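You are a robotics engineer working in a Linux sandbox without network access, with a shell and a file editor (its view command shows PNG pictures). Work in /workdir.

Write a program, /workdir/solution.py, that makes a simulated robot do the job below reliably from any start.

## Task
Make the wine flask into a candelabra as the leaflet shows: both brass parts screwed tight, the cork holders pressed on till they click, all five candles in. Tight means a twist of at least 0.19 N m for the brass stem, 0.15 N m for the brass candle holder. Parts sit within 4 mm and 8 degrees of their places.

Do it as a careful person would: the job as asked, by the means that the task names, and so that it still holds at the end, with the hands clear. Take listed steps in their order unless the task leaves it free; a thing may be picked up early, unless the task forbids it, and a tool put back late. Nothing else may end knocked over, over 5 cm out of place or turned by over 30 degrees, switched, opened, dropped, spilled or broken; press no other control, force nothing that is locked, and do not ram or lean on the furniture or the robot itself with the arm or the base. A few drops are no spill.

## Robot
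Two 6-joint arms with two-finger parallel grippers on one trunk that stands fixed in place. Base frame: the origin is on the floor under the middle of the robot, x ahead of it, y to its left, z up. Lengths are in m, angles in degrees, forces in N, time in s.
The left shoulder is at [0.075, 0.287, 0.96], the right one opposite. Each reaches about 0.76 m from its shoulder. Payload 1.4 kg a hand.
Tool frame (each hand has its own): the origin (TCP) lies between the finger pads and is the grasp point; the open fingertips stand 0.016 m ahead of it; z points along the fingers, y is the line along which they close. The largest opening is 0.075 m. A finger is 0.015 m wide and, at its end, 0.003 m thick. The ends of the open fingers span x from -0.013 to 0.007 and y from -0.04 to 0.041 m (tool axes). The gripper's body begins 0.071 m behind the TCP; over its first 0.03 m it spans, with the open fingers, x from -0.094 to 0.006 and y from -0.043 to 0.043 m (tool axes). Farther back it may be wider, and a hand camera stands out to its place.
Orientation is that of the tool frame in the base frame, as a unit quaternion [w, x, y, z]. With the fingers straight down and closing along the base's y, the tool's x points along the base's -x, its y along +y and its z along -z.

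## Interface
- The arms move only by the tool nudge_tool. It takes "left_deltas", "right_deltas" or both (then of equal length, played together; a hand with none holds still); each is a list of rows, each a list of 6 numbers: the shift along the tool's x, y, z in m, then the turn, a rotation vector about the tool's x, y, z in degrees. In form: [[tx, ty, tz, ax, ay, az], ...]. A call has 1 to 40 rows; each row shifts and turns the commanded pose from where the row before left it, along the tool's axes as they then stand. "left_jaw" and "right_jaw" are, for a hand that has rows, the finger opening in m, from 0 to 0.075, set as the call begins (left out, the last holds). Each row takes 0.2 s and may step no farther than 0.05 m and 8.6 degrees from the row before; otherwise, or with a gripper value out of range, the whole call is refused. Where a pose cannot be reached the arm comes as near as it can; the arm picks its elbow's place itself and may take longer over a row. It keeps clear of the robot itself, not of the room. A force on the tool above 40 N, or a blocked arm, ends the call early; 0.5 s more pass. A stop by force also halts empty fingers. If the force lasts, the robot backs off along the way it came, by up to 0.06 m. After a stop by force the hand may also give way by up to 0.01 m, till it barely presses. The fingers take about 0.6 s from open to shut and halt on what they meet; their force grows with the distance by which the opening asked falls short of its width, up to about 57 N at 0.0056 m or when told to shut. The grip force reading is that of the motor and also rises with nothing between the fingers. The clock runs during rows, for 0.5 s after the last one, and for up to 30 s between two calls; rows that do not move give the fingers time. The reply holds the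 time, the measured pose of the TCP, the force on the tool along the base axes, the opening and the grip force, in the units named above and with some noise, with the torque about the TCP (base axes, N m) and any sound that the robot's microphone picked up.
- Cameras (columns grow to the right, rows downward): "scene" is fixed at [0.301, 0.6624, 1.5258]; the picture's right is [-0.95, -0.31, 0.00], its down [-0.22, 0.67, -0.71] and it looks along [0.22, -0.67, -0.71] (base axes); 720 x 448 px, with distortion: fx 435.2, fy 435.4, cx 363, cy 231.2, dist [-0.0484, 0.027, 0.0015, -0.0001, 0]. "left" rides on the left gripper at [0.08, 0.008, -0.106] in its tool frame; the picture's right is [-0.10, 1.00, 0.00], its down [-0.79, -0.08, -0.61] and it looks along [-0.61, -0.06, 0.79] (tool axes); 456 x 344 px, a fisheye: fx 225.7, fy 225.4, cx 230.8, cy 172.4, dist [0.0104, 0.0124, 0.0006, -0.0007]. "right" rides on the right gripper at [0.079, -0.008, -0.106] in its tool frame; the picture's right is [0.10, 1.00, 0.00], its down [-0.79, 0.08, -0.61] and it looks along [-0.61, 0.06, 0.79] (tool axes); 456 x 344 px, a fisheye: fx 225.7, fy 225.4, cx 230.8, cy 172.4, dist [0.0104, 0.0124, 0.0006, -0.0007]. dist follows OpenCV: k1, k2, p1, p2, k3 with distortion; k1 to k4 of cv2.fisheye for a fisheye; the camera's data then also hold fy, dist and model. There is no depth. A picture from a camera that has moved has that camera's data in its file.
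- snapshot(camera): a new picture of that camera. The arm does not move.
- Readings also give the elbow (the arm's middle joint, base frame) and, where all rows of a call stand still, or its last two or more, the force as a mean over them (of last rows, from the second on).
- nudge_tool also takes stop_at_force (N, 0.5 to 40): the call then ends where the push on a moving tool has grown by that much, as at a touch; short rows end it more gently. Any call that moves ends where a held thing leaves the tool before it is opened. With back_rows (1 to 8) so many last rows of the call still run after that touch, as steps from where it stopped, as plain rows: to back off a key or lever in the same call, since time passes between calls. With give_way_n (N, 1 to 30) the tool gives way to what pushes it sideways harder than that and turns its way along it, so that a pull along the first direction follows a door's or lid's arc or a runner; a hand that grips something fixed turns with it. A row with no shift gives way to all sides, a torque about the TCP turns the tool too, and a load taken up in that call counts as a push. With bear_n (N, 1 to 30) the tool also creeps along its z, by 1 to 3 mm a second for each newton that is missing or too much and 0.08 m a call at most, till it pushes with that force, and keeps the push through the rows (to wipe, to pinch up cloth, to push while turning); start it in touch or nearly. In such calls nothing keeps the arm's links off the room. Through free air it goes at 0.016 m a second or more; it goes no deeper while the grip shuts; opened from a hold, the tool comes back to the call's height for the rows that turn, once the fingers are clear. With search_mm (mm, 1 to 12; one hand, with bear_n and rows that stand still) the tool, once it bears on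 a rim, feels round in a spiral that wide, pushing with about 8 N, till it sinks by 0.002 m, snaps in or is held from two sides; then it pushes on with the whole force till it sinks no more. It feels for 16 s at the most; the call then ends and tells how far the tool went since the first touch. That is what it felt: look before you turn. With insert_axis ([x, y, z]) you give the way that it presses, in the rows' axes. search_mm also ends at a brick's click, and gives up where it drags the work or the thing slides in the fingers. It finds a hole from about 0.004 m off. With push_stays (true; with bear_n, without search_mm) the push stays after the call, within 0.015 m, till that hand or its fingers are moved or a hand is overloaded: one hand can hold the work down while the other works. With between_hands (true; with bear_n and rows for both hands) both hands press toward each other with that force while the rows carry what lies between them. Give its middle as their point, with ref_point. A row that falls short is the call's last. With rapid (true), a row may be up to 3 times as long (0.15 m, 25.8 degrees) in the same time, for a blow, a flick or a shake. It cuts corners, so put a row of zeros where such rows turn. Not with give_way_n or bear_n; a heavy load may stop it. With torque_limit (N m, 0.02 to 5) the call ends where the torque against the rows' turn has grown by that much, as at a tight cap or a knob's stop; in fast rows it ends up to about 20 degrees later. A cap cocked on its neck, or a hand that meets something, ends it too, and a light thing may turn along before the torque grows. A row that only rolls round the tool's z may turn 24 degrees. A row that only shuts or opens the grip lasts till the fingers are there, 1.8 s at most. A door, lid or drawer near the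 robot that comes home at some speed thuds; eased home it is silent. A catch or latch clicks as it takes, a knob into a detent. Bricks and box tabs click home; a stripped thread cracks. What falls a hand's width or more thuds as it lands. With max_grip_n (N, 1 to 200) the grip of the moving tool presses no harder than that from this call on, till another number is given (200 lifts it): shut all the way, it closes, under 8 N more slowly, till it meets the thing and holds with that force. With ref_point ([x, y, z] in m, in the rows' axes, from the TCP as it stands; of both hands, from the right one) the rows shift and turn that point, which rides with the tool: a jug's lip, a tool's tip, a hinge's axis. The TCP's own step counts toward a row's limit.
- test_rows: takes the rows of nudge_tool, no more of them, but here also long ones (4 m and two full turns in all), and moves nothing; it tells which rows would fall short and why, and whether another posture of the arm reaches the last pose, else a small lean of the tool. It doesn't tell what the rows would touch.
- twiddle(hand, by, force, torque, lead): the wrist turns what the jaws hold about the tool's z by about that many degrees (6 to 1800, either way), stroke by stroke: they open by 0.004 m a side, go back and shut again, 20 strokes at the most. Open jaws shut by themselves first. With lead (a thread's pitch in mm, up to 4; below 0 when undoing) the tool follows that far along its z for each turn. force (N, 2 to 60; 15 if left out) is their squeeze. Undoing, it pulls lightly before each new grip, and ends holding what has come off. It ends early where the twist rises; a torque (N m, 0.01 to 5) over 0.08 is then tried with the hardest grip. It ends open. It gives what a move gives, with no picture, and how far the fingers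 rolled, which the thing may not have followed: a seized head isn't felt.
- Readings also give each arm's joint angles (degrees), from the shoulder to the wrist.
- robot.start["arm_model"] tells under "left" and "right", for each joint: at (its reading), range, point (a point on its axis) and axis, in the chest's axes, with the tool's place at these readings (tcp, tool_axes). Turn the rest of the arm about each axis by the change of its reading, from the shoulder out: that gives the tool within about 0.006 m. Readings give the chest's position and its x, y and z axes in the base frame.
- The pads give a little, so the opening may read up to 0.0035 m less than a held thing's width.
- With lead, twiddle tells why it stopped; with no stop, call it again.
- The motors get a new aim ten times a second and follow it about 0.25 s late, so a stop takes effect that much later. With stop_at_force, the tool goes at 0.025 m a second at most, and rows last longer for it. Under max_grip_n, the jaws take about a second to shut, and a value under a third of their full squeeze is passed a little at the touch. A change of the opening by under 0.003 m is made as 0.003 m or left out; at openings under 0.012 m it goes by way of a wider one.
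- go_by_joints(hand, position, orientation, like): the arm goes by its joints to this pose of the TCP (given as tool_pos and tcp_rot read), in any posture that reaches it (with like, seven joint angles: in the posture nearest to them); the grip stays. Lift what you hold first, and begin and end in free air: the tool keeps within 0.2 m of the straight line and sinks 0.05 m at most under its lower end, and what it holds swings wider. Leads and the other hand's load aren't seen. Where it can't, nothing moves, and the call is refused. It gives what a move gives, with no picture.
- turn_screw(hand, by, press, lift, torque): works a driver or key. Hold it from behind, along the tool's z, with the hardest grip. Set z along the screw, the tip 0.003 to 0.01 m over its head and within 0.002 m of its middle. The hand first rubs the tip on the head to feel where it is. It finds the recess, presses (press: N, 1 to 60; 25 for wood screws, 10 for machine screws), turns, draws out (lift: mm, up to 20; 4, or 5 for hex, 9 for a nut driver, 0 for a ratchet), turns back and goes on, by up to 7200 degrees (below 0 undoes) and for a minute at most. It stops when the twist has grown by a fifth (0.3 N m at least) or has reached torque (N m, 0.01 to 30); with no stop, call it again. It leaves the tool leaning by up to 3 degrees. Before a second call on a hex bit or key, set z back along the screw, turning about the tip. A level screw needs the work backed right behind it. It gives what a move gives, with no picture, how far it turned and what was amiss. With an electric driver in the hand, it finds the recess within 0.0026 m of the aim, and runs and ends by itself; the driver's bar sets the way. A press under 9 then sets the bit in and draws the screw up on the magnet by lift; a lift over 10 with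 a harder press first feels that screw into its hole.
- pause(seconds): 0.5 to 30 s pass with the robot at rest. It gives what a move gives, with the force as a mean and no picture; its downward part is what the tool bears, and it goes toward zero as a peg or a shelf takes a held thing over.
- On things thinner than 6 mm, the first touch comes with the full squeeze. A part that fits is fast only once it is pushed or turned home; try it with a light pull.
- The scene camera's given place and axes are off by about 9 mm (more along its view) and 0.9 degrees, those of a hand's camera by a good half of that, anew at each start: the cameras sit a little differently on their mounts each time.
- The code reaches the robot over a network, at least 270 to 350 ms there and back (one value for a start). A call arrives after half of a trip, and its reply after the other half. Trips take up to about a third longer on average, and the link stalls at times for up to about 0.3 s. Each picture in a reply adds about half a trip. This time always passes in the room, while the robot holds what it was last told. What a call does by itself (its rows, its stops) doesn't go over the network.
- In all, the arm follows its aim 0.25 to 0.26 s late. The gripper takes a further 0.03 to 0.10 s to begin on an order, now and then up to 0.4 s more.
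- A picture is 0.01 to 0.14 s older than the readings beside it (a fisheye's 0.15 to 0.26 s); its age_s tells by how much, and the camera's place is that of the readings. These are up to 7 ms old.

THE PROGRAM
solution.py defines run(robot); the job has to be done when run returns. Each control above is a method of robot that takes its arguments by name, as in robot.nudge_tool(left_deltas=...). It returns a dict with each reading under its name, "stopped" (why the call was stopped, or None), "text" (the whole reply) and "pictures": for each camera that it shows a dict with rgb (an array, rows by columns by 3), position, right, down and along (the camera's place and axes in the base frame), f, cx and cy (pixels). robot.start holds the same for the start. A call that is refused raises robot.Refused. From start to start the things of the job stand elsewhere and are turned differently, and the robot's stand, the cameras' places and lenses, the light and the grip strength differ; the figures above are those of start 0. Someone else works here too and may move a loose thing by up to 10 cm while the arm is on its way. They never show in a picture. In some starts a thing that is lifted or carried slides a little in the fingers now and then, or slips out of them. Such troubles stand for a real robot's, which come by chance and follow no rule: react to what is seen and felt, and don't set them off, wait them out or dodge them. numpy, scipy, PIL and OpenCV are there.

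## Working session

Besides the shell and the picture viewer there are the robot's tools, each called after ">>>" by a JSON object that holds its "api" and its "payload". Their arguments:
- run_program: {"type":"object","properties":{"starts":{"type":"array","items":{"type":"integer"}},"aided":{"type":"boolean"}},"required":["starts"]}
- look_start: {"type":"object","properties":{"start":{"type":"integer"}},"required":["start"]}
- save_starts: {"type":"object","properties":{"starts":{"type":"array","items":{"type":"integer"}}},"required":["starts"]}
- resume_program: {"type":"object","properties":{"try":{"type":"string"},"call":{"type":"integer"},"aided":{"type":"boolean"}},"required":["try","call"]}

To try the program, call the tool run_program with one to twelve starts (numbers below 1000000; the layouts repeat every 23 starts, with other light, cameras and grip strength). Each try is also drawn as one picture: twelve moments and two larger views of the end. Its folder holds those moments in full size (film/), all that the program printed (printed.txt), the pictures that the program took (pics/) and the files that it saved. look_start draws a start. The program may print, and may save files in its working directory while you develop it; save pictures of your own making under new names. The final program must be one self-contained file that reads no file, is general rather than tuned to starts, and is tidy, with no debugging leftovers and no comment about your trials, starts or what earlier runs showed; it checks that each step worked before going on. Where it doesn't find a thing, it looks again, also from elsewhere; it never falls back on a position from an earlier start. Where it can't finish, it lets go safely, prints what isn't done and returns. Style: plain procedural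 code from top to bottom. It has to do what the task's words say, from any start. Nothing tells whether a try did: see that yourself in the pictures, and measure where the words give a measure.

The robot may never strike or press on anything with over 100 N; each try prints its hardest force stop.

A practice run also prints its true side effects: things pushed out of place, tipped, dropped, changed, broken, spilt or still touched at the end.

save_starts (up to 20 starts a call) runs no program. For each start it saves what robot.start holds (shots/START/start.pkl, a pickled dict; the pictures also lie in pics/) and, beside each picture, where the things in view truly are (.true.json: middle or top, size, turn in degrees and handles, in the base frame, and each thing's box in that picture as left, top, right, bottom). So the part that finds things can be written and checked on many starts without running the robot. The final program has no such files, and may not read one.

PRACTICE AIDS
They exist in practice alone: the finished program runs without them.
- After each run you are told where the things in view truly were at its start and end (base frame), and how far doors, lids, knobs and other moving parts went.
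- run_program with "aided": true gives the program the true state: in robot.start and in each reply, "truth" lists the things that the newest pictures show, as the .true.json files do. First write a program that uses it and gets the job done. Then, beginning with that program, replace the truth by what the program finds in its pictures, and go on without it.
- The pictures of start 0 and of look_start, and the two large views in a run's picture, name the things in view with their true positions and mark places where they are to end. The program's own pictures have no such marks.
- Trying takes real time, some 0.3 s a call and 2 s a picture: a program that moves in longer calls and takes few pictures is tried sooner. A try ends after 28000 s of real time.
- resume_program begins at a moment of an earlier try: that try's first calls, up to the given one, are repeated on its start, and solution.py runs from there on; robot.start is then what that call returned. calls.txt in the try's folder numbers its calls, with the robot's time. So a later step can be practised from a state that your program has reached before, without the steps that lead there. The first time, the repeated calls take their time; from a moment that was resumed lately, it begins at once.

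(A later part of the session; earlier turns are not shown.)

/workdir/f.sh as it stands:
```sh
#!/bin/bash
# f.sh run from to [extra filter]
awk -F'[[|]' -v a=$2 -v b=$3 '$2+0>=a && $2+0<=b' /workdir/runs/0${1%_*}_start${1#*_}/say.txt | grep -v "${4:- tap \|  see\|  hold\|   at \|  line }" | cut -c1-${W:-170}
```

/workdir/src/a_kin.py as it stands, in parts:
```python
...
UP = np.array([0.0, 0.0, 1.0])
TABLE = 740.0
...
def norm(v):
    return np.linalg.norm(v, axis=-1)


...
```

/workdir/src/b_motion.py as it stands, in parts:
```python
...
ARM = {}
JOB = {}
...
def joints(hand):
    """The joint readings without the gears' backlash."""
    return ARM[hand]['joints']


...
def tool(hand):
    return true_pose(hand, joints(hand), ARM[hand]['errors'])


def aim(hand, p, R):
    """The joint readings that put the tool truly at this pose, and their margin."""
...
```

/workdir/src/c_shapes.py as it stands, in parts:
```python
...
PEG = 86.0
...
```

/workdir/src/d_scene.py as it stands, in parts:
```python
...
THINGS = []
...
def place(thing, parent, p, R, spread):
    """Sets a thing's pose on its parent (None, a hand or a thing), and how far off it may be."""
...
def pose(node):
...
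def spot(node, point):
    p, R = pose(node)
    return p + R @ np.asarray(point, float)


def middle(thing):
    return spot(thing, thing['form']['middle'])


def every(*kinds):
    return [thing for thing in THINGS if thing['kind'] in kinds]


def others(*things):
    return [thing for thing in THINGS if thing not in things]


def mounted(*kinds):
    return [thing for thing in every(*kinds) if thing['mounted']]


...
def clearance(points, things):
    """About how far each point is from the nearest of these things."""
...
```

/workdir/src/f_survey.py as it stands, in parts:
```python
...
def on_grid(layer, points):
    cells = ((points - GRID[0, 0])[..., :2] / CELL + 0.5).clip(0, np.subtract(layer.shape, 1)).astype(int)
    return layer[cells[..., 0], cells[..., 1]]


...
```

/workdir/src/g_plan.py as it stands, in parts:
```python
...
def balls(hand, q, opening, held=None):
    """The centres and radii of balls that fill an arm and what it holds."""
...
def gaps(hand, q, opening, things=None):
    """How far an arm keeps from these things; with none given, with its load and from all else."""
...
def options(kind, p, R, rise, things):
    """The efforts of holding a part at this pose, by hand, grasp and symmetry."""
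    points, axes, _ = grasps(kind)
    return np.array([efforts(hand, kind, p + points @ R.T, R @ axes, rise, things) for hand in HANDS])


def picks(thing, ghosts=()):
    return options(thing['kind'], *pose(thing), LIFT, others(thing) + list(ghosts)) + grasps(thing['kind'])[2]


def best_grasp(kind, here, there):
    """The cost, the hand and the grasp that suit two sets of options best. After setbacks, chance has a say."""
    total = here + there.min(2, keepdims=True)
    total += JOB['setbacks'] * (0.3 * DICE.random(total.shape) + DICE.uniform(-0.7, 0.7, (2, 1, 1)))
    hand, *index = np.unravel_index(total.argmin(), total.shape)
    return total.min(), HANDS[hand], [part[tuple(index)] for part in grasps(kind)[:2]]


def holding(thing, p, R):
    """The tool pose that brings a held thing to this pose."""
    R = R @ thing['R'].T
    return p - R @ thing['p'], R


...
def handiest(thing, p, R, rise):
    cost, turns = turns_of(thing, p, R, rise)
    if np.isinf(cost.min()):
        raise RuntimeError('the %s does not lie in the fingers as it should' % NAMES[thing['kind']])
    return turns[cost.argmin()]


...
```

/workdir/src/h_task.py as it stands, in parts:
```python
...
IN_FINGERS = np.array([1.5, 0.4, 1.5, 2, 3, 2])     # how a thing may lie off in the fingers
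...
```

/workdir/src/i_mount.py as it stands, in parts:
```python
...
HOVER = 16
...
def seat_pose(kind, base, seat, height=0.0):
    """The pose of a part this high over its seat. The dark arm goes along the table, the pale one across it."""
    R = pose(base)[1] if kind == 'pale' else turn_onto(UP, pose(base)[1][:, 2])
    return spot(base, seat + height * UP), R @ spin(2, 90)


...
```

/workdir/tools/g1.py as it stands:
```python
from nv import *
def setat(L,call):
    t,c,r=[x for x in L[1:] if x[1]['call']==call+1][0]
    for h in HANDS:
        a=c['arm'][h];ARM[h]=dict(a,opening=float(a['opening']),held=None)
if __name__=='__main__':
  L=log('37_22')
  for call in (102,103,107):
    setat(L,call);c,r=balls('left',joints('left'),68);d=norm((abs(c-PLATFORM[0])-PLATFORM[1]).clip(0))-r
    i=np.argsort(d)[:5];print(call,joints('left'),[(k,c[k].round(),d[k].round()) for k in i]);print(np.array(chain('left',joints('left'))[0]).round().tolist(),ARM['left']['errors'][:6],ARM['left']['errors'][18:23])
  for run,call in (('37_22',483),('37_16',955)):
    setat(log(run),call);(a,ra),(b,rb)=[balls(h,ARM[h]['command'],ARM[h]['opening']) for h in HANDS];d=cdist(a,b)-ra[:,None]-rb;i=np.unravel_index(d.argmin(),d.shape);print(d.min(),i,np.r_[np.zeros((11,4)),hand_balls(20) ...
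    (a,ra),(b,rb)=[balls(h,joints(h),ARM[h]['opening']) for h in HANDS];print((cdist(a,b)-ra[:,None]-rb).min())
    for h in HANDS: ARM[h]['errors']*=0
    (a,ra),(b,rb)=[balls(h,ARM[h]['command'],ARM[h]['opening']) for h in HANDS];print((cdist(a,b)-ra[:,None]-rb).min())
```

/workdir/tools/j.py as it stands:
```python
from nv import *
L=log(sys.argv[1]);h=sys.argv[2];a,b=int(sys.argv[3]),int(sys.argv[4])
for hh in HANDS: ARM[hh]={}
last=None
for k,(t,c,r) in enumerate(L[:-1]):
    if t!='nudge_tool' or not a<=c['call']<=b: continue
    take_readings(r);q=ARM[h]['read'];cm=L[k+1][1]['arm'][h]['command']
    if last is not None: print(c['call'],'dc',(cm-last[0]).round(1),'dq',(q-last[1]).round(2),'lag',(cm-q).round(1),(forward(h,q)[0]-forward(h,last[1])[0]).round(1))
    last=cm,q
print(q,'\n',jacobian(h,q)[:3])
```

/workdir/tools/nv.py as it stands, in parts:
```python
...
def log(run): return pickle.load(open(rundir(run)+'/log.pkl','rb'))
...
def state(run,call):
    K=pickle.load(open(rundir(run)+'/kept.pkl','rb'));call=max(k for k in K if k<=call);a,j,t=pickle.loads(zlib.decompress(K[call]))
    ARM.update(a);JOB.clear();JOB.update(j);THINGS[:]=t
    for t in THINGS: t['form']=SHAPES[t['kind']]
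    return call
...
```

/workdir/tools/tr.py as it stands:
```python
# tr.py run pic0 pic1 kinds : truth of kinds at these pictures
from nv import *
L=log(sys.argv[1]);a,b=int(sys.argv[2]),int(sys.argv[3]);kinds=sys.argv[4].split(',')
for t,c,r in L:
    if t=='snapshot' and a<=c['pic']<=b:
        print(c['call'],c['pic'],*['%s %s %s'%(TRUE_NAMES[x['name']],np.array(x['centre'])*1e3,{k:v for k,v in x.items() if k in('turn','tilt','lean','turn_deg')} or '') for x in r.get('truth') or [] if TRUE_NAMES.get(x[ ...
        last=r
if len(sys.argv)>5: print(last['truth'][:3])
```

```bash
cd /workdir && grep -E "stroke|screw " runs/037_start0/say.txt | cut -c1-130; ./f.sh 37_0 1380 1430 | cut -c1-100; for s in 1 3 9 13 16 22; do grep -E "stroke" runs/037_start$s/say.txt | sed -E 's/.*\] \[([^]]*)740. *\].*/\1/' | awk '{printf "%d,%d ", $1,$2}'; echo; done
```

```text
[207|71] STEP screw the brass stem tight
[212|72] screw stem right 21
[220|73]   stroke [0.26 0.28 0.25 0.18] [  0.2   0.2 189.1] [394.7  -4.  740. ] 35.00 [-0.9  0.9 -0. ]
[229|74]   stroke [0.22 0.2  0.25 0.38] [  0.3   0.3 188.5] [394.7  -4.5 740. ] 34.50 [-2.4  1.5 -0. ]
[238|75]   stroke [0.26 0.32 0.28 0.32] [  0.3   0.4 187.6] [394.7  -5.2 740. ] 35.00 [-3.4  1.7 -0. ]
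[249|76]   stroke [0.37 0.32 0.31 0.34] [  0.4   0.5 186.8] [394.3  -4.9 740. ] 35.30 [-2.1  1.7 -0. ]
[258|77]   stroke [0.34 0.38 0.24 0.3 ] [  0.4   0.5 186.1] [394.5  -5.7 740. ] 34.40 [-3.4  2.3 -0. ]
[268|78]   stroke [0.32 0.53 0.69] [  0.4   0.5 185.2] [394.1  -5.2 740. ] 34.40 [-6.   2.7 -0. ]
[1060|354] STEP screw the brass holder tight
[1064|355] screw holder right 21
[1074|356]   stroke [0.31 0.34 0.28 0.03] [-0.1  0.1 77.7] [391.8  -0.4 740. ] 25.50 [ 0.8 -0.3 -0. ]
[1083|357]   stroke [0.28 0.22 0.28 0.18] [-0.1  0.1 77.7] [391.7  -0.5 740. ] 25.50 [-0.5 -0.1 -0. ]
[1092|358]   stroke [0.33 0.28 0.3  0.28] [-0.1  0.1 77.4] [391.6  -0.7 740. ] 26.70 [ 0.3 -0.2 -0. ]
[1101|359]   stroke [0.28 0.16 0.25 0.28] [-0.1  0.1 77.3] [391.4  -0.8 740. ] 27.10 [-0.7 -0.3 -0. ]
[1110|360]   stroke [0.29 0.29 0.21 0.2 ] [-0.1  0.  77.1] [391.2  -0.9 740. ] 26.40 [ 1.6 -0.  -0. ]
[1119|361]   stroke [0.32 0.31 0.23 0.19] [-0.1  0.  76.8] [391.1  -1.  740. ] 25.50 [ 0.1  0.  -0. ]
[1128|362]   stroke [0.23 0.27 0.28 0.21] [-0.1 -0.  76.3] [390.9  -1.2 740. ] 25.50 [ 2.7 -0.3 -0. ]
[1137|363]   stroke [0.22 0.17 0.2  0.21] [-0.  -0.1 76.1] [391.1  -1.4 740. ] 25.50 [ 0.7  0.1 -0. ]
[1146|364]   stroke [0.23 0.3  0.32 0.36] [ 0.  -0.2 75.8] [390.9  -1.6 740. ] 25.50 [ 3.3 -0.3 -0. ]
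[1156|365]   stroke [0.26 0.13 0.05 0.21] [ 0.  -0.2 75.8] [391.4  -1.2 740. ] 26.60 [ 0.2 -0.6 -0. ]
[1165|366]   stroke [0.28 0.23 0.3  0.13] [ 0.  -0.3 75.5] [390.9  -1.4 740. ] 27.10 [ 1.  0. -0.]
[1174|367]   stroke [0.31 0.23 0.28 0.35] [ 0.1 -0.3 75.2] [390.8  -1.4 740. ] 26.60 [-0.  -0.6 -0. ]
[1183|368]   stroke [0.31 0.27 0.29 0.13] [ 0.1 -0.4 75. ] [390.5  -1.4 740. ] 25.50 [-0.1  0.2 -0. ]
[1192|369]   stroke [0.22 0.26 0.23 0.3 ] [ 0.1 -0.4 74.8] [390.4  -1.3 740. ] 25.50 [ 1.7 -0.3 -0. ]
[1201|370]   stroke [0.29 0.26 0.22 0.38] [ 0.1 -0.4 74.5] [390.6  -1.3 740. ] 25.50 [-5.1  5.5 -0. ]
[1209|371]   stroke [0.57 0.64] [ 0.1 -0.5 74.4] [384.5   6.1 740. ] 25.50 [-7.3 -0.9 -0. ]
[1216|372]   stroke [0.76] [ 0.1 -0.5 74.4] [374.6   4.4 740. ] 25.50 [-8.3 -4.2 -0. ]
[1380|431]   DIP dish 0 [ 0.8 -0.8 -8.4] [-0.   0.8 -0.2  0.   0.1  0.1]
[1383|433]   down [ 1.1 -1.   1.6]
[1387|434]   ON dish l 0.60 0.71 0.94 False [0.1 0.1 0.2] 0.20
[1388|435]   ON dish r 0.54 0.49 0.97 False [0.1 0.  0.2] 0.10
[1388|435] STEP put a drip dish on a peg
[1388|435] bring dish 6.35
[1388|435] fetch dish left [442. 114. 745.] pitch 35.00
[1397|438]   got 42.00 [ 0.1  0.8 -0.2]
[1399|439] TROUBLE no clear way for the left arm
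[1404|440] put dish [565. 275. 740.]
[1414|443] bring dish 5.46
[1414|443] fetch dish left [564. 276. 744.] pitch 35.00
[1423|446]   got 41.70 [0.2 0.1 1. ]
[1425|447] TROUBLE no clear way for the left arm
[1429|448] put dish [590. 370. 740.]
409,-3 410,-3 410,-4 410,-4 410,-4 410,-4 
405,-15 406,-18 406,-18 406,-18 406,-18 406,-18 
396,-3 398,-5 397,-6 397,-5 397,-5 397,-6 396,-4 396,-4 396,-3 396,-5 396,-5 395,-5 395,-5 395,-5 395,-5 395,-4 394,-4 394,-4 394,-5 394,-5 394,-4 
400,-9 398,-11 398,-11 399,-10 399,-9 399,-9 398,-2 398,1 397,0 397,0 397,0 397,0 397,0 398,0 397,0 396,0 397,0 398,0 398,0 399,1 397,0 398,0 398,4 392,7 
414,-20 415,-22 415,-22 414,-22 415,-22 414,-23 
402,-8 400,-10 400,-10 401,-9 401,-9 401,-9 402,-5 403,0 402,-1 403,-1 402,-1 402,-1 402,-1 402,-1 402,-1 402,-1 402,-1 402,-1 402,0 402,-1 402,0 403,0 402,0 404,9 408,30 399,36 
```

```bash
cd /workdir && for s in 0 9 13 22; do p=$(grep "STEP put a drip" runs/037_start$s/say.txt | head -1 | sed -E 's/.*\|([0-9]+)\].*/\1/'); ./py tools/tr.py 37_$s $p $p stem,holder,bead,pale | sed "s/{'tilt': \([0-9]*\)}/\1/g"; grep -E "stroke|heading" runs/037_start$s/say.txt | tail -5 | cut -c1-100; done; cat > /tmp/a.py <<'E'
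import sys;sys.path.insert(0,'/workdir/tools')
from nv import *
state('37_0',1388)
print([(t['kind'],middle(t).round()) for t in mounted('flask','dish')])
pegs = [(arm, np.array([x, 0, 14])) for arm in mounted('dark', 'pale') for x in (-PEG, PEG) if clearance(spot(arm, [x, 0, 14])[None], mounted('dish'))[0] > 20]
base,seat=pegs[0];print(spot(base,seat));kind='dish';parts=[t for t in every(kind) if not t['mounted']]
goal = options(kind, *seat_pose(kind, base, seat), 12.4 + HOVER, others(*parts))
c,h,g=best_grasp(kind,picks(parts[0]),goal);print(c,h,goal.min((1,2)))
t=parts[0];place(t,h,-g[0]@g[1],g[1].T,IN_FINGERS);ARM[h]['held']=t;ARM[h]['opening']=42
p,R=seat_pose(kind,base,seat);R=handiest(t,p,R,28);P,RR=holding(t,p+28*UP,R);q,m=aim(h,P,RR);print(q,m,gaps(h,q[None],42),on_grid(JOB['inside'],P),tool('right')[0])
E
./py /tmp/a.py
```

```text
1225 375 bead [356.   3. 982.] 0 pale [357.   4. 969.] 0 stem [357.   4. 965.] 0 holder [ 357.    4. 1011.] 0
[1201|370]   stroke [0.29 0.26 0.22 0.38] [ 0.1 -0.4 74.5] [390.6  -1.3 740. ] 25.50 [-5.1  5.5 -0. 
[1209|371]   stroke [0.57 0.64] [ 0.1 -0.5 74.4] [384.5   6.1 740. ] 25.50 [-7.3 -0.9 -0. ]
[1216|372]   stroke [0.76] [ 0.1 -0.5 74.4] [374.6   4.4 740. ] 25.50 [-8.3 -4.2 -0. ]
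[1222|374]   heading [-136.2, -46.2]
[1225|375]   heading [-135.3, -45.4]
744 211 bead [393.  -9. 982.] 0 pale [394.  -9. 969.] 0 stem [393.  -9. 965.] 0 holder [ 393.   -9. 1011.] 0
[717|206]   stroke [0.34 0.31 0.35 0.37] [ 0.1 -0.  74.2] [394.5  -5.1 740. ] 27.00 [ 1.2 -0.6 -0. ]
[726|207]   stroke [0.32 0.31 0.31 0.34] [ 0.1 -0.  73.9] [394.5  -5.  740. ] 25.80 [ 0.3 -0.9 -0. ]
[735|208]   stroke [0.08 0.27 0.35 0.68] [ 0.1 -0.  73.6] [394.4  -4.8 740. ] 25.50 [-0.8 -0.7 -0. ]
[741|210]   heading [86.0, -4.0]
[744|211]   heading [-93.7, 176.2]
630 173 bead [389.  28. 982.] 0 pale [389.  28. 969.] 0 stem [389.  28. 965.] 0 holder [ 389.   28. 1011.] 0
[606|168]   stroke [0.19 0.2  0.39 0.47] [-0.2 -0.7 74.1] [398.1   0.7 740. ] 25.50 [-1.   1.9  0. ]
[614|169]   stroke [0.54] [-0.2 -0.7 74. ] [398.4   4.9 740. ] 25.50 [-4.6  0.7 -0. ]
[622|170]   stroke [0.17 0.5 ] [-0.2 -0.8 74. ] [392.3   7.2 740. ] 25.50 [-6.2  8.3 -0. ]
[627|172]   heading [48.9, -41.1]
[630|173]   heading [50.1, -39.9]
1221 366 bead [395.  45. 982.] 0 pale [395.  45. 969.] 0 stem [396.  45. 965.] 0 holder [ 396.   45. 1011.] 0
[1199|361]   stroke [0.57 0.55 0.51] [-0.5 -0.1 74.9] [404.    9.8 740. ] 25.50 [ 2.2 16.2 -0. ]
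[1206|362]   stroke [0.67] [-0.5 -0.1 74.9] [408.1  30.1 740. ] 27.30 [-9.6  5.1 -0. ]
[1213|363]   stroke [0.65] [-0.5 -0.1 74.8] [399.5  36.9 740. ] 25.50 [-7.5  9.  -0. ]
[1218|365]   heading [-2.8, -92.9]
[1221|366]   heading [-2.2, -92.3]
[('dish', array([306.,  63., 976.])), ('dish', array([425., -61., 976.])), ('dish', array([427.,  62., 976.])), ('dish', array([ 365.,    1., 1000.])), ('flask', array([365.,   2., 841.]))]
[303.49 -58.41 971.48]
6.351081939358452 left [3.93 2.08]
[ 48.98  20.47  74.63  63.71  62.34 -51.6 ] 24.289399943077697 [-4.3] 0.0 [ 210.24   25.8  1035.66]
```

```bash
cd /workdir && grep -E -A1 "snap" runs/037_start{9,13,22}/say.txt | grep press | cut -d' ' -f4- | cut -c1-70; grep -E "ON cork" runs/037_start13/say.txt | cut -c1-80 | head -4; c=$(grep "STEP put a candle" runs/037_start13/say.txt | head -1 | sed -E 's/\[([0-9]+).*/\1/'); ./f.sh 37_13 $c 1330 " tap \|  see\|  hold\|   at " | cut -c1-100; ./py tools/tr.py 37_13 415 416 red | sed "s/{'tilt': \([0-9]*\)}/\1/g"; ./py tools/w.py "37_13:415,416 37_9:424,425" 1.5 4 "(120,20,340,240)"
```

```text
press 10.50 [-1.2  0.1 -6.7] [-1.5 -1.   1.1] 3.20 [0.1 4.2 3.4 7.6 0.
press 13.50 [-0.1 -1.3 -6.3] [ 0.6 -1.1  0.8] 5.10 [-0.1  3.8  4.1  3.
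press 13.50 [-1.5  0.6 -7.8] [-2.1  0.9 -0.4] 4.10 [-0.4  4.9  3.8  9.
press 13.50 [-1.1  0.1 -7.2] [-1.7  0.3  0.6] 2.60 [-0.6  4.3  3.2  5.
[872|267]   ON cork l 0.75 0.97 0.78 False [ 0.1  0.2 -0.7] 0.60
[873|268]   ON cork r 0.52 0.97 1.00 False [-0.1 -0.1 -0.2] 0.40
[1012|319]   ON cork l 0.84 0.94 0.44 True [-0.6  0.   1.4] 5.20
[1013|320]   ON cork r 0.56 0.97 0.97 False [ 0.1 -0.3  0.1] 3.90
[1152|370]   ON cork r 0.68 0.97 0.62 False [ 0.3 -0.1 -0.2] 1.00
[1152|370] STEP put a candle in
[1152|370] bring red 4.27
[1152|370] fetch red right [ 483. -308.  787.] pitch 45.00
[1161|373]   got 12.10 [ 0.3 -0.4 -0.3]
[1164|374]   watch 3.95 192.00
[1167|376]   line [ 2.92 -0.73 15.26] miss 4.57 askew 1.2
[1184|378]   line [-0.97  0.25 33.66] miss 5.88 askew 2.2
[1196|380]   line [-1.22  0.09 21.59] miss 2.78 askew 0.2
[1212|382]   line [-6.08 -9.59 52.82] miss 2.77 askew 2.7
[1217|384]   line [-2.86  2.87 12.68] miss 4.36 askew 1.2
[1221|386]   line [-0.97  0.88  4.96] miss 1.40 askew 1.7
[1237|388]   line [ -7.74 -10.86  81.13] miss 10.16 askew 6.4
[1256|390]   wiggle [-1.3  1.6  0.9]
[1259|392]   DIP red 0 [ 1.5 -0.1  0.7] [-0.6  5.3 -8.   5.1 -0.2 -0.3]
[1262|394]   line [-6.15 -7.9  45.14] miss 1.85 askew 2.3
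[1279|396]   line [-8.2  -1.96 39.78] miss 3.82 askew 1.8
[1284|398]   line [ 3.37 -3.66  0.53] miss 5.18 askew 2.2
[1290|400]   line [-1.17  7.43  7.58] miss 7.98 askew 0.6
[1294|402]   line [-0.65  0.43  4.57] miss 0.69 askew 0.8
[1298|404]   line [-1.82 -1.78  4.42] miss 1.98 askew 0.7
[1310|406]   line [-0.07  0.01 -0.46] miss 0.16 askew 1.2
[1314|408]   wiggle [-1.2 -1.1 -0.3]
[1317|410]   DIP red 1 [-0.6  0.2 -8. ] [-0.3  1.4 -1.5  0.4  0.3 -0.5]
[1320|412]   down [-0.3 -0.1  5.8]
[1324|414]   down [-0.3 -0.1  5.5]
[1328|416]   down [-0.3 -0.   5.5]
[1328|416] TROUBLE the red candle does not go down
1327 415 red [ 445.   94. 1030.] 5 red [ 500. -330.  787.] 0 red [ 505. -366.  787.] 0 red [ 509. -402.  787.] 0
1328 416 red [ 445.   94. 1030.] 5 red [ 500. -330.  787.] 0 red [ 505. -366.  787.] 0 red [ 509. -402.  787.] 0
```

View /workdir/v/a.png

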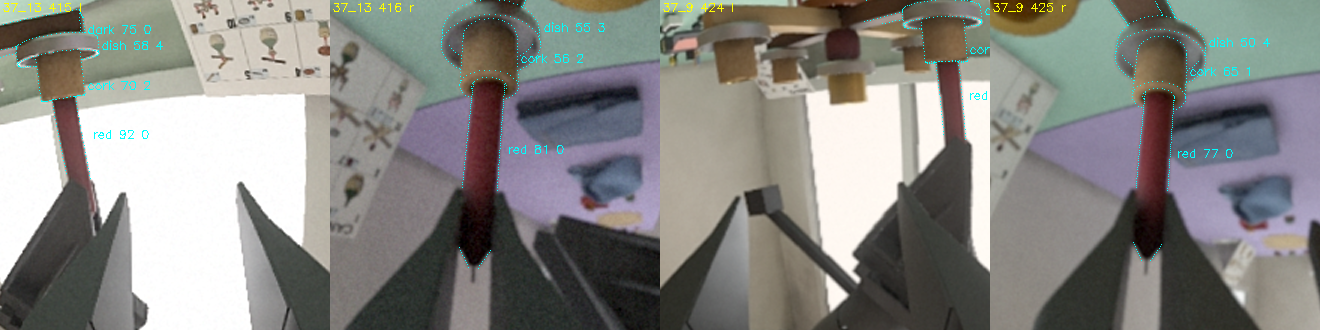

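```bash
cd /workdir && ./py tools/j.py 37_13 right 1164 1182 | cut -c1-150 | sed -n '1,8p;17,30p'; ./f.sh 37_13 1167 1175 "see\|hold" | cut -c1-60
```

```text
1165 dc [0. 0. 0. 0. 0. 0.] dq [ 0.03 -0.01  0.   -0.    0.12 -0.01] lag [ 0.1  2.2 -2.7 -0.1  0.3  0.4] [0. 0. 0.]
1168 dc [ 0.   0.9  0.   0.  -0.   0. ] dq [ 0.17  1.78 -1.99 -0.38 -0.09  0.22] lag [-0.1  1.3 -0.7  0.2  0.4  0.2] [ 4.1  6.7 -3. ]
1169 dc [-0.3 -0.6 -0.5  0.5 -0.8 -0.5] dq [-0.01 -0.02 -0.42  1.28 -0.18 -0.14] lag [-0.3  0.6 -0.7 -0.6 -0.3 -0.2] [-3.1 -2.5 -0.4]
1170 dc [-0.  -0.  -0.4  1.3 -0.1 -0.1] dq [ 0.07  0.73 -3.61  2.18  0.02 -0.12] lag [-0.4 -0.1  2.5 -1.5 -0.4 -0.2] [-2.  -1.1 10.1]
1171 dc [ 0.1  0.7 -3.6  2.   0.1 -0.1] dq [-0.04  0.9  -1.68  1.72 -0.08 -0.09] lag [-0.3 -0.3  0.6 -1.2 -0.2 -0.2] [-1.4 -1.6 -2.4]
1172 dc [-0.   0.9 -1.7  1.4  0.1 -0.1] dq [ 0.11  0.02 -0.18  0.51  0.23 -0.1 ] lag [-0.4  0.6 -0.9 -0.3 -0.4 -0.2] [-1.3 -0.8 -0.5]
1173 dc [ 0.1  0.  -0.2  0.3  0.1 -0.1] dq [-0.08  0.56 -0.96  0.93 -0.05  0.11] lag [-0.3  0.1 -0.2 -0.9 -0.2 -0.4] [-0.3 -1.1 -1.7]
1174 dc [-0.1  0.6 -1.   0.5  0.   0.1] dq [ 0.14  0.03 -1.07 -0.47  0.21 -0.05] lag [-0.5  0.6 -0.1  0.1 -0.4 -0.2] [1.3 2.2 7.3]
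[42.79 45.86 14.57 70.18 78.5  -4.38] 
 [[-6.84  2.16 -0.19 -2.41  2.23 -0.62]
 [ 6.62  2.   -0.18 -2.23 -1.83  0.45]
 [ 0.   -9.16 -5.85 -2.65 -0.34  0.05]]
[1167|376]   line [ 2.92 -0.73 15.26] miss 4.57 askew 1.2
[1169|376]     tap [-8.9 -7.3]
[1170|376]     tap [-4.9 -4.5]
[1171|376]     tap [-4.6 -5.1]
[1172|376]     tap [-1.9 -2.6]
[1173|376]     tap [-0.5 -1.1]
[1174|376]     tap [0.9 0.2]
[1175|376]     tap [-2.9 -3.3]
```

```bash
cd /workdir && c=$(grep "STEP put a drip" runs/037_start22/say.txt | sed -E 's/\[([0-9]+).*/\1/' | tr '\n' ' '); echo $c; ./f.sh 37_22 1340 1632 " tap \|  see\|  hold\|   at \|wiggle\| line" | cut -c1-100 | tail -22; ./f.sh 37_22 1400 1470 " tap \|  see\|  hold\|   at \|wiggle" | cut -c1-100 | head -9; ./py tools/j.py 37_22 right 1500 1500;./py tools/j.py 37_22 left 1500 1500 | head -1
```

```text
1221 1299 1341 1378
[1369|416]   DIP dish 0 [ 0.3  0.5 -7.5] [-0.2  0.7 -0.9  0.8 -0.2 -0.2]
[1373|418]   down [0.7 0.6 0.9]
[1377|419]   ON dish l 0.66 0.00 0.97 False [-0.1  0.   0.2] 0.20
[1378|420]   ON dish r 0.61 0.78 0.96 False [-0.1  0.   0.2] 0.20
[1378|420] STEP put a drip dish on a peg
[1378|420] bring dish 10.77
[1378|420] fetch dish left [230. 190. 744.] pitch 35.00
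[1405|423]   got 42.90 [-0.8  0.3  0.5]
[1408|424]   watch 4.77 224.00
[1452|438]   DIP dish 0 [-2.5 -2.3  2.1] [ 0.1  1.7  1.9 -2.2  1.5  1.3]
[1465|444]   DIP dish 1 [-3.7 -3.6  1.1] [ 0.   1.2  1.5 -1.7  1.8  1.5]
[1485|452]   DIP dish 2 [-0.9 -1.5  0.8] [ 0.1  1.4  1.5 -1.3  2.1  1.6]
[1486|452]   watch 5.92 211.00
[1520|460]   DIP dish 3 [-0.1 -0.4  0.7] [-0.1  1.4  1.7 -2.1  1.2  1.5]
[1582|478]   DIP dish 4 [-4.7  2.3  4. ] [-0.   1.5  1.9 -0.6  3.2  1.5]
[1608|486]   DIP dish 5 [1.3 4.6 4.4] [ 0.2  1.5  1.7 -2.3  2.2  1.6]
[1609|486] TROUBLE the drip dish does not go on
[1616|487] CLEARING the drip dish does not lie in the fingers as it should
[1617|487] shift dish 30.16 40
[1617|487] TROUBLE a hand is not free
[1621|488] put dish [528. 398. 762.]
[1630|491] CLEARING the drip dish is not where it was put
[1405|423]   got 42.90 [-0.8  0.3  0.5]
[1408|424]   watch 4.77 224.00
[1412|426]   line [ 2.48 -5.69 16.5 ] miss 8.05 askew 0.9
[1419|428]   line [-0.12  0.5  11.93] miss 1.33 askew 0.3
[1430|430]   line [1.   0.14 4.02] miss 1.39 askew 1.5
[1435|432]   line [ 0.32 -0.09  4.92] miss 0.86 askew 1.8
[1438|434]   line [-0.07  0.08  6.  ] miss 0.56 askew 2.0
[1446|436]   line [-0.14  0.15  6.3 ] miss 0.52 askew 2.2
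[1452|438]   DIP dish 0 [-2.5 -2.3  2.1] [ 0.1  1.7  1.9 -2.2  1.5  1.3]
[ 85.72   4.89 105.16  34.38 154.32  54.21] 
 [[-6.37  0.1  -0.24 -0.21  1.71 -0.14]
 [ 2.83  1.31 -3.26 -2.78 -1.5   0.75]
 [ 0.   -6.21 -5.82 -1.44  1.91  0.03]]
[ 21.69   8.32 103.6   65.37  51.41  97.78] 
```

```bash
cd /workdir && cat > /tmp/a.py <<'E'
import sys;sys.path.insert(0,'/workdir/tools')
from nv import *
L=log('37_22')
for t,c,r in L[1:]:
    if c['call'] in (1300,1380,1390,1404,1430,1446,1480): print(c['call'],c['arm']['left']['bias'],c['arm']['left']['friction'],c['arm']['left']['read'].round())
E
./py /tmp/a.py; ./f.sh 37_22 1378 1405 "hold" | cut -c1-50 | sed 's/.*tap//' | tr '\n' ' '; ./py tools/j.py 37_22 left 1444 1451 | cut -c1-150; ./py tools/w.py "37_22:422,435,436,437,438,487" 1 3
```

```text
1300 [-0.78 -0.5   1.11 -0.3  -0.07  0.98] [0.39 1.43 0.91 1.03 0.57 0.91] [33. 28. 63. 55. 94.  5.]
1380 [-0.42 -0.23  0.77  0.17  0.1   1.05] [0.42 1.38 0.75 0.9  0.72 1.04] [ 68. -15. 131.  -0. 125.  17.]
1390 [-0.23 -0.15  1.05 -0.84 -0.63  1.01] [0.49 1.41 0.85 0.93 1.   1.03] [ 13.  47. 113.  52.  71.  25.]
1404 [-0.23 -0.15  1.05 -2.   -0.92  1.01] [0.49 1.41 0.85 1.4  1.05 1.03] [ 12.  47. 113.  52.  71.  25.]
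1430 [-0.32 -0.58  1.46 -1.07 -0.53  1.14] [0.43 1.4  1.01 0.88 1.05 1.08] [ 21.  11. 102.  67.  50.  96.]
1446 [-0.32 -0.58  1.46 -0.99 -0.54  1.14] [0.43 1.4  1.01 0.78 1.05 1.08] [ 21.  11. 102.  68.  50.  96.]
1480 [-0.33 -0.5   1.35 -0.57  0.55  1.24] [0.42 1.37 0.97 1.09 1.05 1.11] [ 21.  10. 103.  66.  50.  97.]
[1378|420]   ON dish r 0.61 0.78 0.96 False [-0.1  [1378|420] STEP put a drip dish on a peg [1378|420] bring dish 10.77 [1378|420] fetch dish left [230. 190. 744.] pitch  [1383|421]   at 50 [-0.   6.  52.4] moved [ 0.  0. [1385|422]   at 20 [-0.3  2.  21.9] moved [ 0. -0. [1387|423]   at 0.30 [ 2.5 -0.2  0.8] moved [-0. -  [-2.5  0.1]  [ 3.1 -1.4]  [ 2.9 -1.4]  [ 2.9 -1.2]  [ 2.9 -1.2]  [ 2.8 -1.2]  [ 2.7 -1.1]  [ 2.7 -1.1]  [ 2.7 -1.1]  [ 2.7 -1.1]  [ 2.7 -1.1]  [ 2.7 -1.1]  [ 2.5 -1. ]  [ 2.5 -1. ]  [ 2.5 -1. ] [1405|423]   got 42.90 [-0.8  0.3  0.5] 1447 dc [ 0.   3.8  0.   0.   0.  -0. ] dq [-0.28  1.46  0.05  0.21 -1.62 -0.05] lag [-0.   1.7  1.4 -1.3  0.9  1.2] [ 0.6 -1.5 -3.9]
1448 dc [0.  0.4 0.  0.  0.  0. ] dq [-0.08  0.22  0.    0.08 -0.43  0.05] lag [ 0.   1.9  1.4 -1.4  1.3  1.2] [ 0.1 -0.3 -0.1]
1449 dc [0.  0.4 0.  0.  0.  0. ] dq [-0.02  0.06  0.    0.   -0.05  0.01] lag [ 0.1  2.2  1.4 -1.4  1.4  1.2] [ 0.1 -0.  -0.2]
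1450 dc [0. 0. 0. 0. 0. 0.] dq [-0.02  0.48 -0.52  0.79 -0.14 -0.09] lag [ 0.1  1.7  1.9 -2.2  1.5  1.3] [-0.  -0.1  0.1]
[ 20.95  12.76 101.2   69.31  47.8   96.28] 
 [[-4.36  0.73 -3.46 -2.74  0.45  0.73]
 [-4.35 -0.28  1.33  1.05  1.58 -0.21]
 [ 0.   -5.27 -4.25  0.08 -2.51 -0.1 ]]
```

View /workdir/v/a.png

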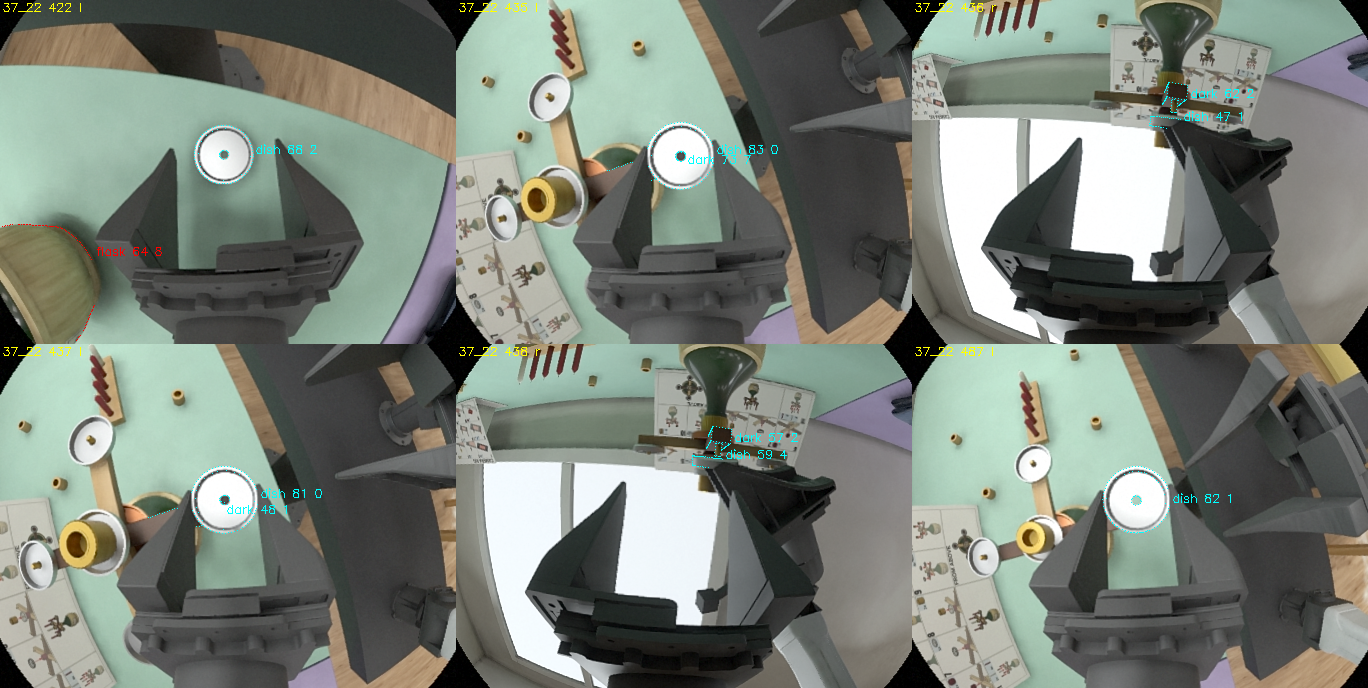

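```bash
cd /workdir && cat > /tmp/a.py <<'E'
import sys;sys.path.insert(0,'/workdir/tools')
from g1 import *
state('37_22',1378);L=log('37_22');h='left'
for call in (1395,1449,1464):
    setat(L,call);p,R=tool(h);print(p,R[2])
    c,r=balls(h,joints(h),ARM[h]['opening'])
    d=c[:,2]-TABLE-r;print('table',d.min(),(c[d.argmin()]-p)@R)
    for t in THINGS:
        d=(clearance(c,[t])-r)
        if d.min()<16:
            S=(spot(t,[0,0,0])+t['form']['edges'][:,:3]@pose(t)[1].T-p)@R;b=(c[d.argmin()]-p)@R
            print(t['kind'],middle(t).round(),b.round(),d.min().round(),S[norm(S-b).argmin()].round())
E
./py /tmp/a.py
```

```text
[232.74 192.92 758.03] [ 0.59  0.02 -0.81]
table 2.9269419865921367 [ -2.96 -34.64  15.  ]
holder [ 391.   45. 1013.] [ 126.   35. -313.] 10.0 [  77. -171. -280.]
bead [391.  45. 983.] [ 126.   35. -313.] 10.0 [  59. -175. -255.]
cork [ 284. -205.  754.] [ 126.   35. -313.] 10.0 [  69. -383.   29.]
stem [391.  46. 966.] [ 126.   35. -313.] 10.0 [  65. -182. -265.]
dish [476.  42. 976.] [ 126.   35. -313.] 10.0 [  -8. -195. -286.]
dish [230. 190. 744.] [ 126.   35. -313.] 10.0 [-19.   5.  -3.]
dish [394. 131. 975.] [ 126.   35. -313.] 10.0 [  30.  -85. -255.]
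dish [ 391.   46. 1000.] [ 126.   35. -313.] 10.0 [  65. -163. -261.]
flask [391.  46. 840.] [ 126.   35. -313.] 10.0 [  27. -173. -211.]
dark [390.  45. 970.] [ 126.   35. -313.] 10.0 [ 116. -152. -198.]
cork [ 576. -122.  754.] [ 126.   35. -313.] 10.0 [-171. -394. -146.]
pan [391.  45. 953.] [ 126.   35. -313.] 10.0 [  38. -157. -223.]
rack [ 430. -285.  751.] [ 126.   35. -313.] 10.0 [ -31. -421.  -36.]
white [ 430. -357.  787.] [ 126.   35. -313.] 10.0 [ -15. -577.   -7.]
red [ 430. -321.  787.] [ 126.   35. -313.] 10.0 [ -24. -543.  -14.]
red [ 430. -285.  787.] [ 126.   35. -313.] 10.0 [ -34. -509.  -20.]
red [ 430. -249.  787.] [ 126.   35. -313.] 10.0 [ -42. -475.  -25.]
red [ 430. -213.  787.] [ 126.   35. -313.] 10.0 [ -52. -441.  -32.]
cork [ 296. -437.  754.] [ 126.   35. -313.] 10.0 [ 120. -606.   62.]
cork [ 661. -308.  754.] [ 126.   35. -313.] 10.0 [-186. -598. -162.]
dish [387. -41. 975.] [ 126.   35. -313.] 10.0 [  74. -244. -227.]
pale [391.  45. 970.] [ 126.   35. -313.] 10.0 [  21.  -89. -251.]
[ 305.67   51.19 1002.15] [ 0.63  0.12 -0.77]
table 150.0 [-178.57  278.05  -49.88]
holder [ 391.   45. 1013.] [  -6.  190. -243.] 10.0 [  1. -69. -41.]
bead [391.  45. 983.] [  -6.  190. -243.] 10.0 [-16. -75. -16.]
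cork [ 284. -205.  754.] [  -6.  190. -243.] 10.0 [ 43. -70. 330.]
stem [391.  46. 966.] [  -6.  190. -243.] 10.0 [ -6. -80. -23.]
dish [476.  42. 976.] [  -6.  190. -243.] 10.0 [ -38. -147.  -25.]
dish [230. 190. 744.] [  -6.  190. -243.] 10.0 [-267.   98.  126.]
dish [394. 131. 975.] [-86. -32. -80.] 6.0 [-96. -46. -58.]
dish [ 391.   46. 1000.] [  -6.  190. -243.] 10.0 [-16. -64. -26.]
flask [391.  46. 840.] [  -6.  190. -243.] 10.0 [-52. -79.  25.]
dark [390.  45. 970.] [  -6.  190. -243.] 10.0 [-12.   1.  15.]
cork [ 576. -122.  754.] [  -6.  190. -243.] 10.0 [ -60. -322.  207.]
pan [391.  45. 953.] [  -6.  190. -243.] 10.0 [-49. -63.   8.]
rack [ 430. -285.  751.] [  -6.  190. -243.] 10.0 [  19. -193.  301.]
white [ 430. -357.  787.] [  -6.  190. -243.] 10.0 [ 127. -257.  401.]
red [ 430. -321.  787.] [  -6.  190. -243.] 10.0 [ 100. -246.  380.]
red [ 430. -285.  787.] [  -6.  190. -243.] 10.0 [  72. -236.  359.]
red [ 430. -249.  787.] [  -6.  190. -243.] 10.0 [  45. -226.  338.]
red [ 430. -213.  787.] [  -6.  190. -243.] 10.0 [  17. -216.  317.]
cork [ 296. -437.  754.] [  -6.  190. -243.] 10.0 [ 218. -146.  462.]
cork [ 661. -308.  754.] [  -6.  190. -243.] 10.0 [  70. -455.  294.]
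dish [387. -41. 975.] [  -6.  190. -243.] 10.0 [ 32. -89.  42.]
pale [391.  45. 970.] [  -6.  190. -243.] 10.0 [-86. -62. -56.]
[ 302.39   50.67 1000.39] [ 0.62  0.1  -0.78]
table 150.0 [-175.74  276.43  -54.37]
holder [ 391.   45. 1013.] [  -6.  190. -249.] 10.0 [  1. -72. -42.]
bead [391.  45. 983.] [  -6.  190. -249.] 10.0 [-17. -77. -17.]
cork [ 284. -205.  754.] [  -6.  190. -249.] 10.0 [ 46. -68. 328.]
stem [391.  46. 966.] [  -6.  190. -249.] 10.0 [ -7. -83. -24.]
dish [476.  42. 976.] [  -6.  190. -249.] 10.0 [ -40. -150.  -25.]
dish [230. 190. 744.] [  -6.  190. -249.] 10.0 [-263.  101.  126.]
dish [394. 131. 975.] [-86. -32. -80.] 8.0 [-97. -48. -57.]
dish [ 391.   46. 1000.] [  -6.  190. -249.] 10.0 [-17. -67. -27.]
flask [391.  46. 840.] [  -6.  190. -249.] 10.0 [-53. -80.  24.]
dark [390.  45. 970.] [  -6.  190. -249.] 10.0 [-11.  -2.  12.]
cork [ 576. -122.  754.] [  -6.  190. -249.] 10.0 [ -60. -321.  211.]
pan [391.  45. 953.] [  -6.  190. -249.] 10.0 [-49. -65.   8.]
rack [ 430. -285.  751.] [  -6.  190. -249.] 10.0 [  21. -191.  301.]
white [ 430. -357.  787.] [  -6.  190. -249.] 10.0 [ 129. -255.  400.]
red [ 430. -321.  787.] [  -6.  190. -249.] 10.0 [ 102. -244.  380.]
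red [ 430. -285.  787.] [  -6.  190. -249.] 10.0 [  75. -234.  359.]
red [ 430. -249.  787.] [  -6.  190. -249.] 10.0 [  47. -224.  338.]
red [ 430. -213.  787.] [  -6.  190. -249.] 10.0 [  19. -214.  317.]
cork [ 296. -437.  754.] [  -6.  190. -249.] 10.0 [ 222. -144.  459.]
cork [ 661. -308.  754.] [  -6.  190. -249.] 10.0 [  69. -453.  298.]
dish [387. -41. 975.] [  -6.  190. -249.] 10.0 [ 33. -91.  41.]
pale [391.  45. 970.] [  -6.  190. -249.] 10.0 [-87. -65. -56.]
```

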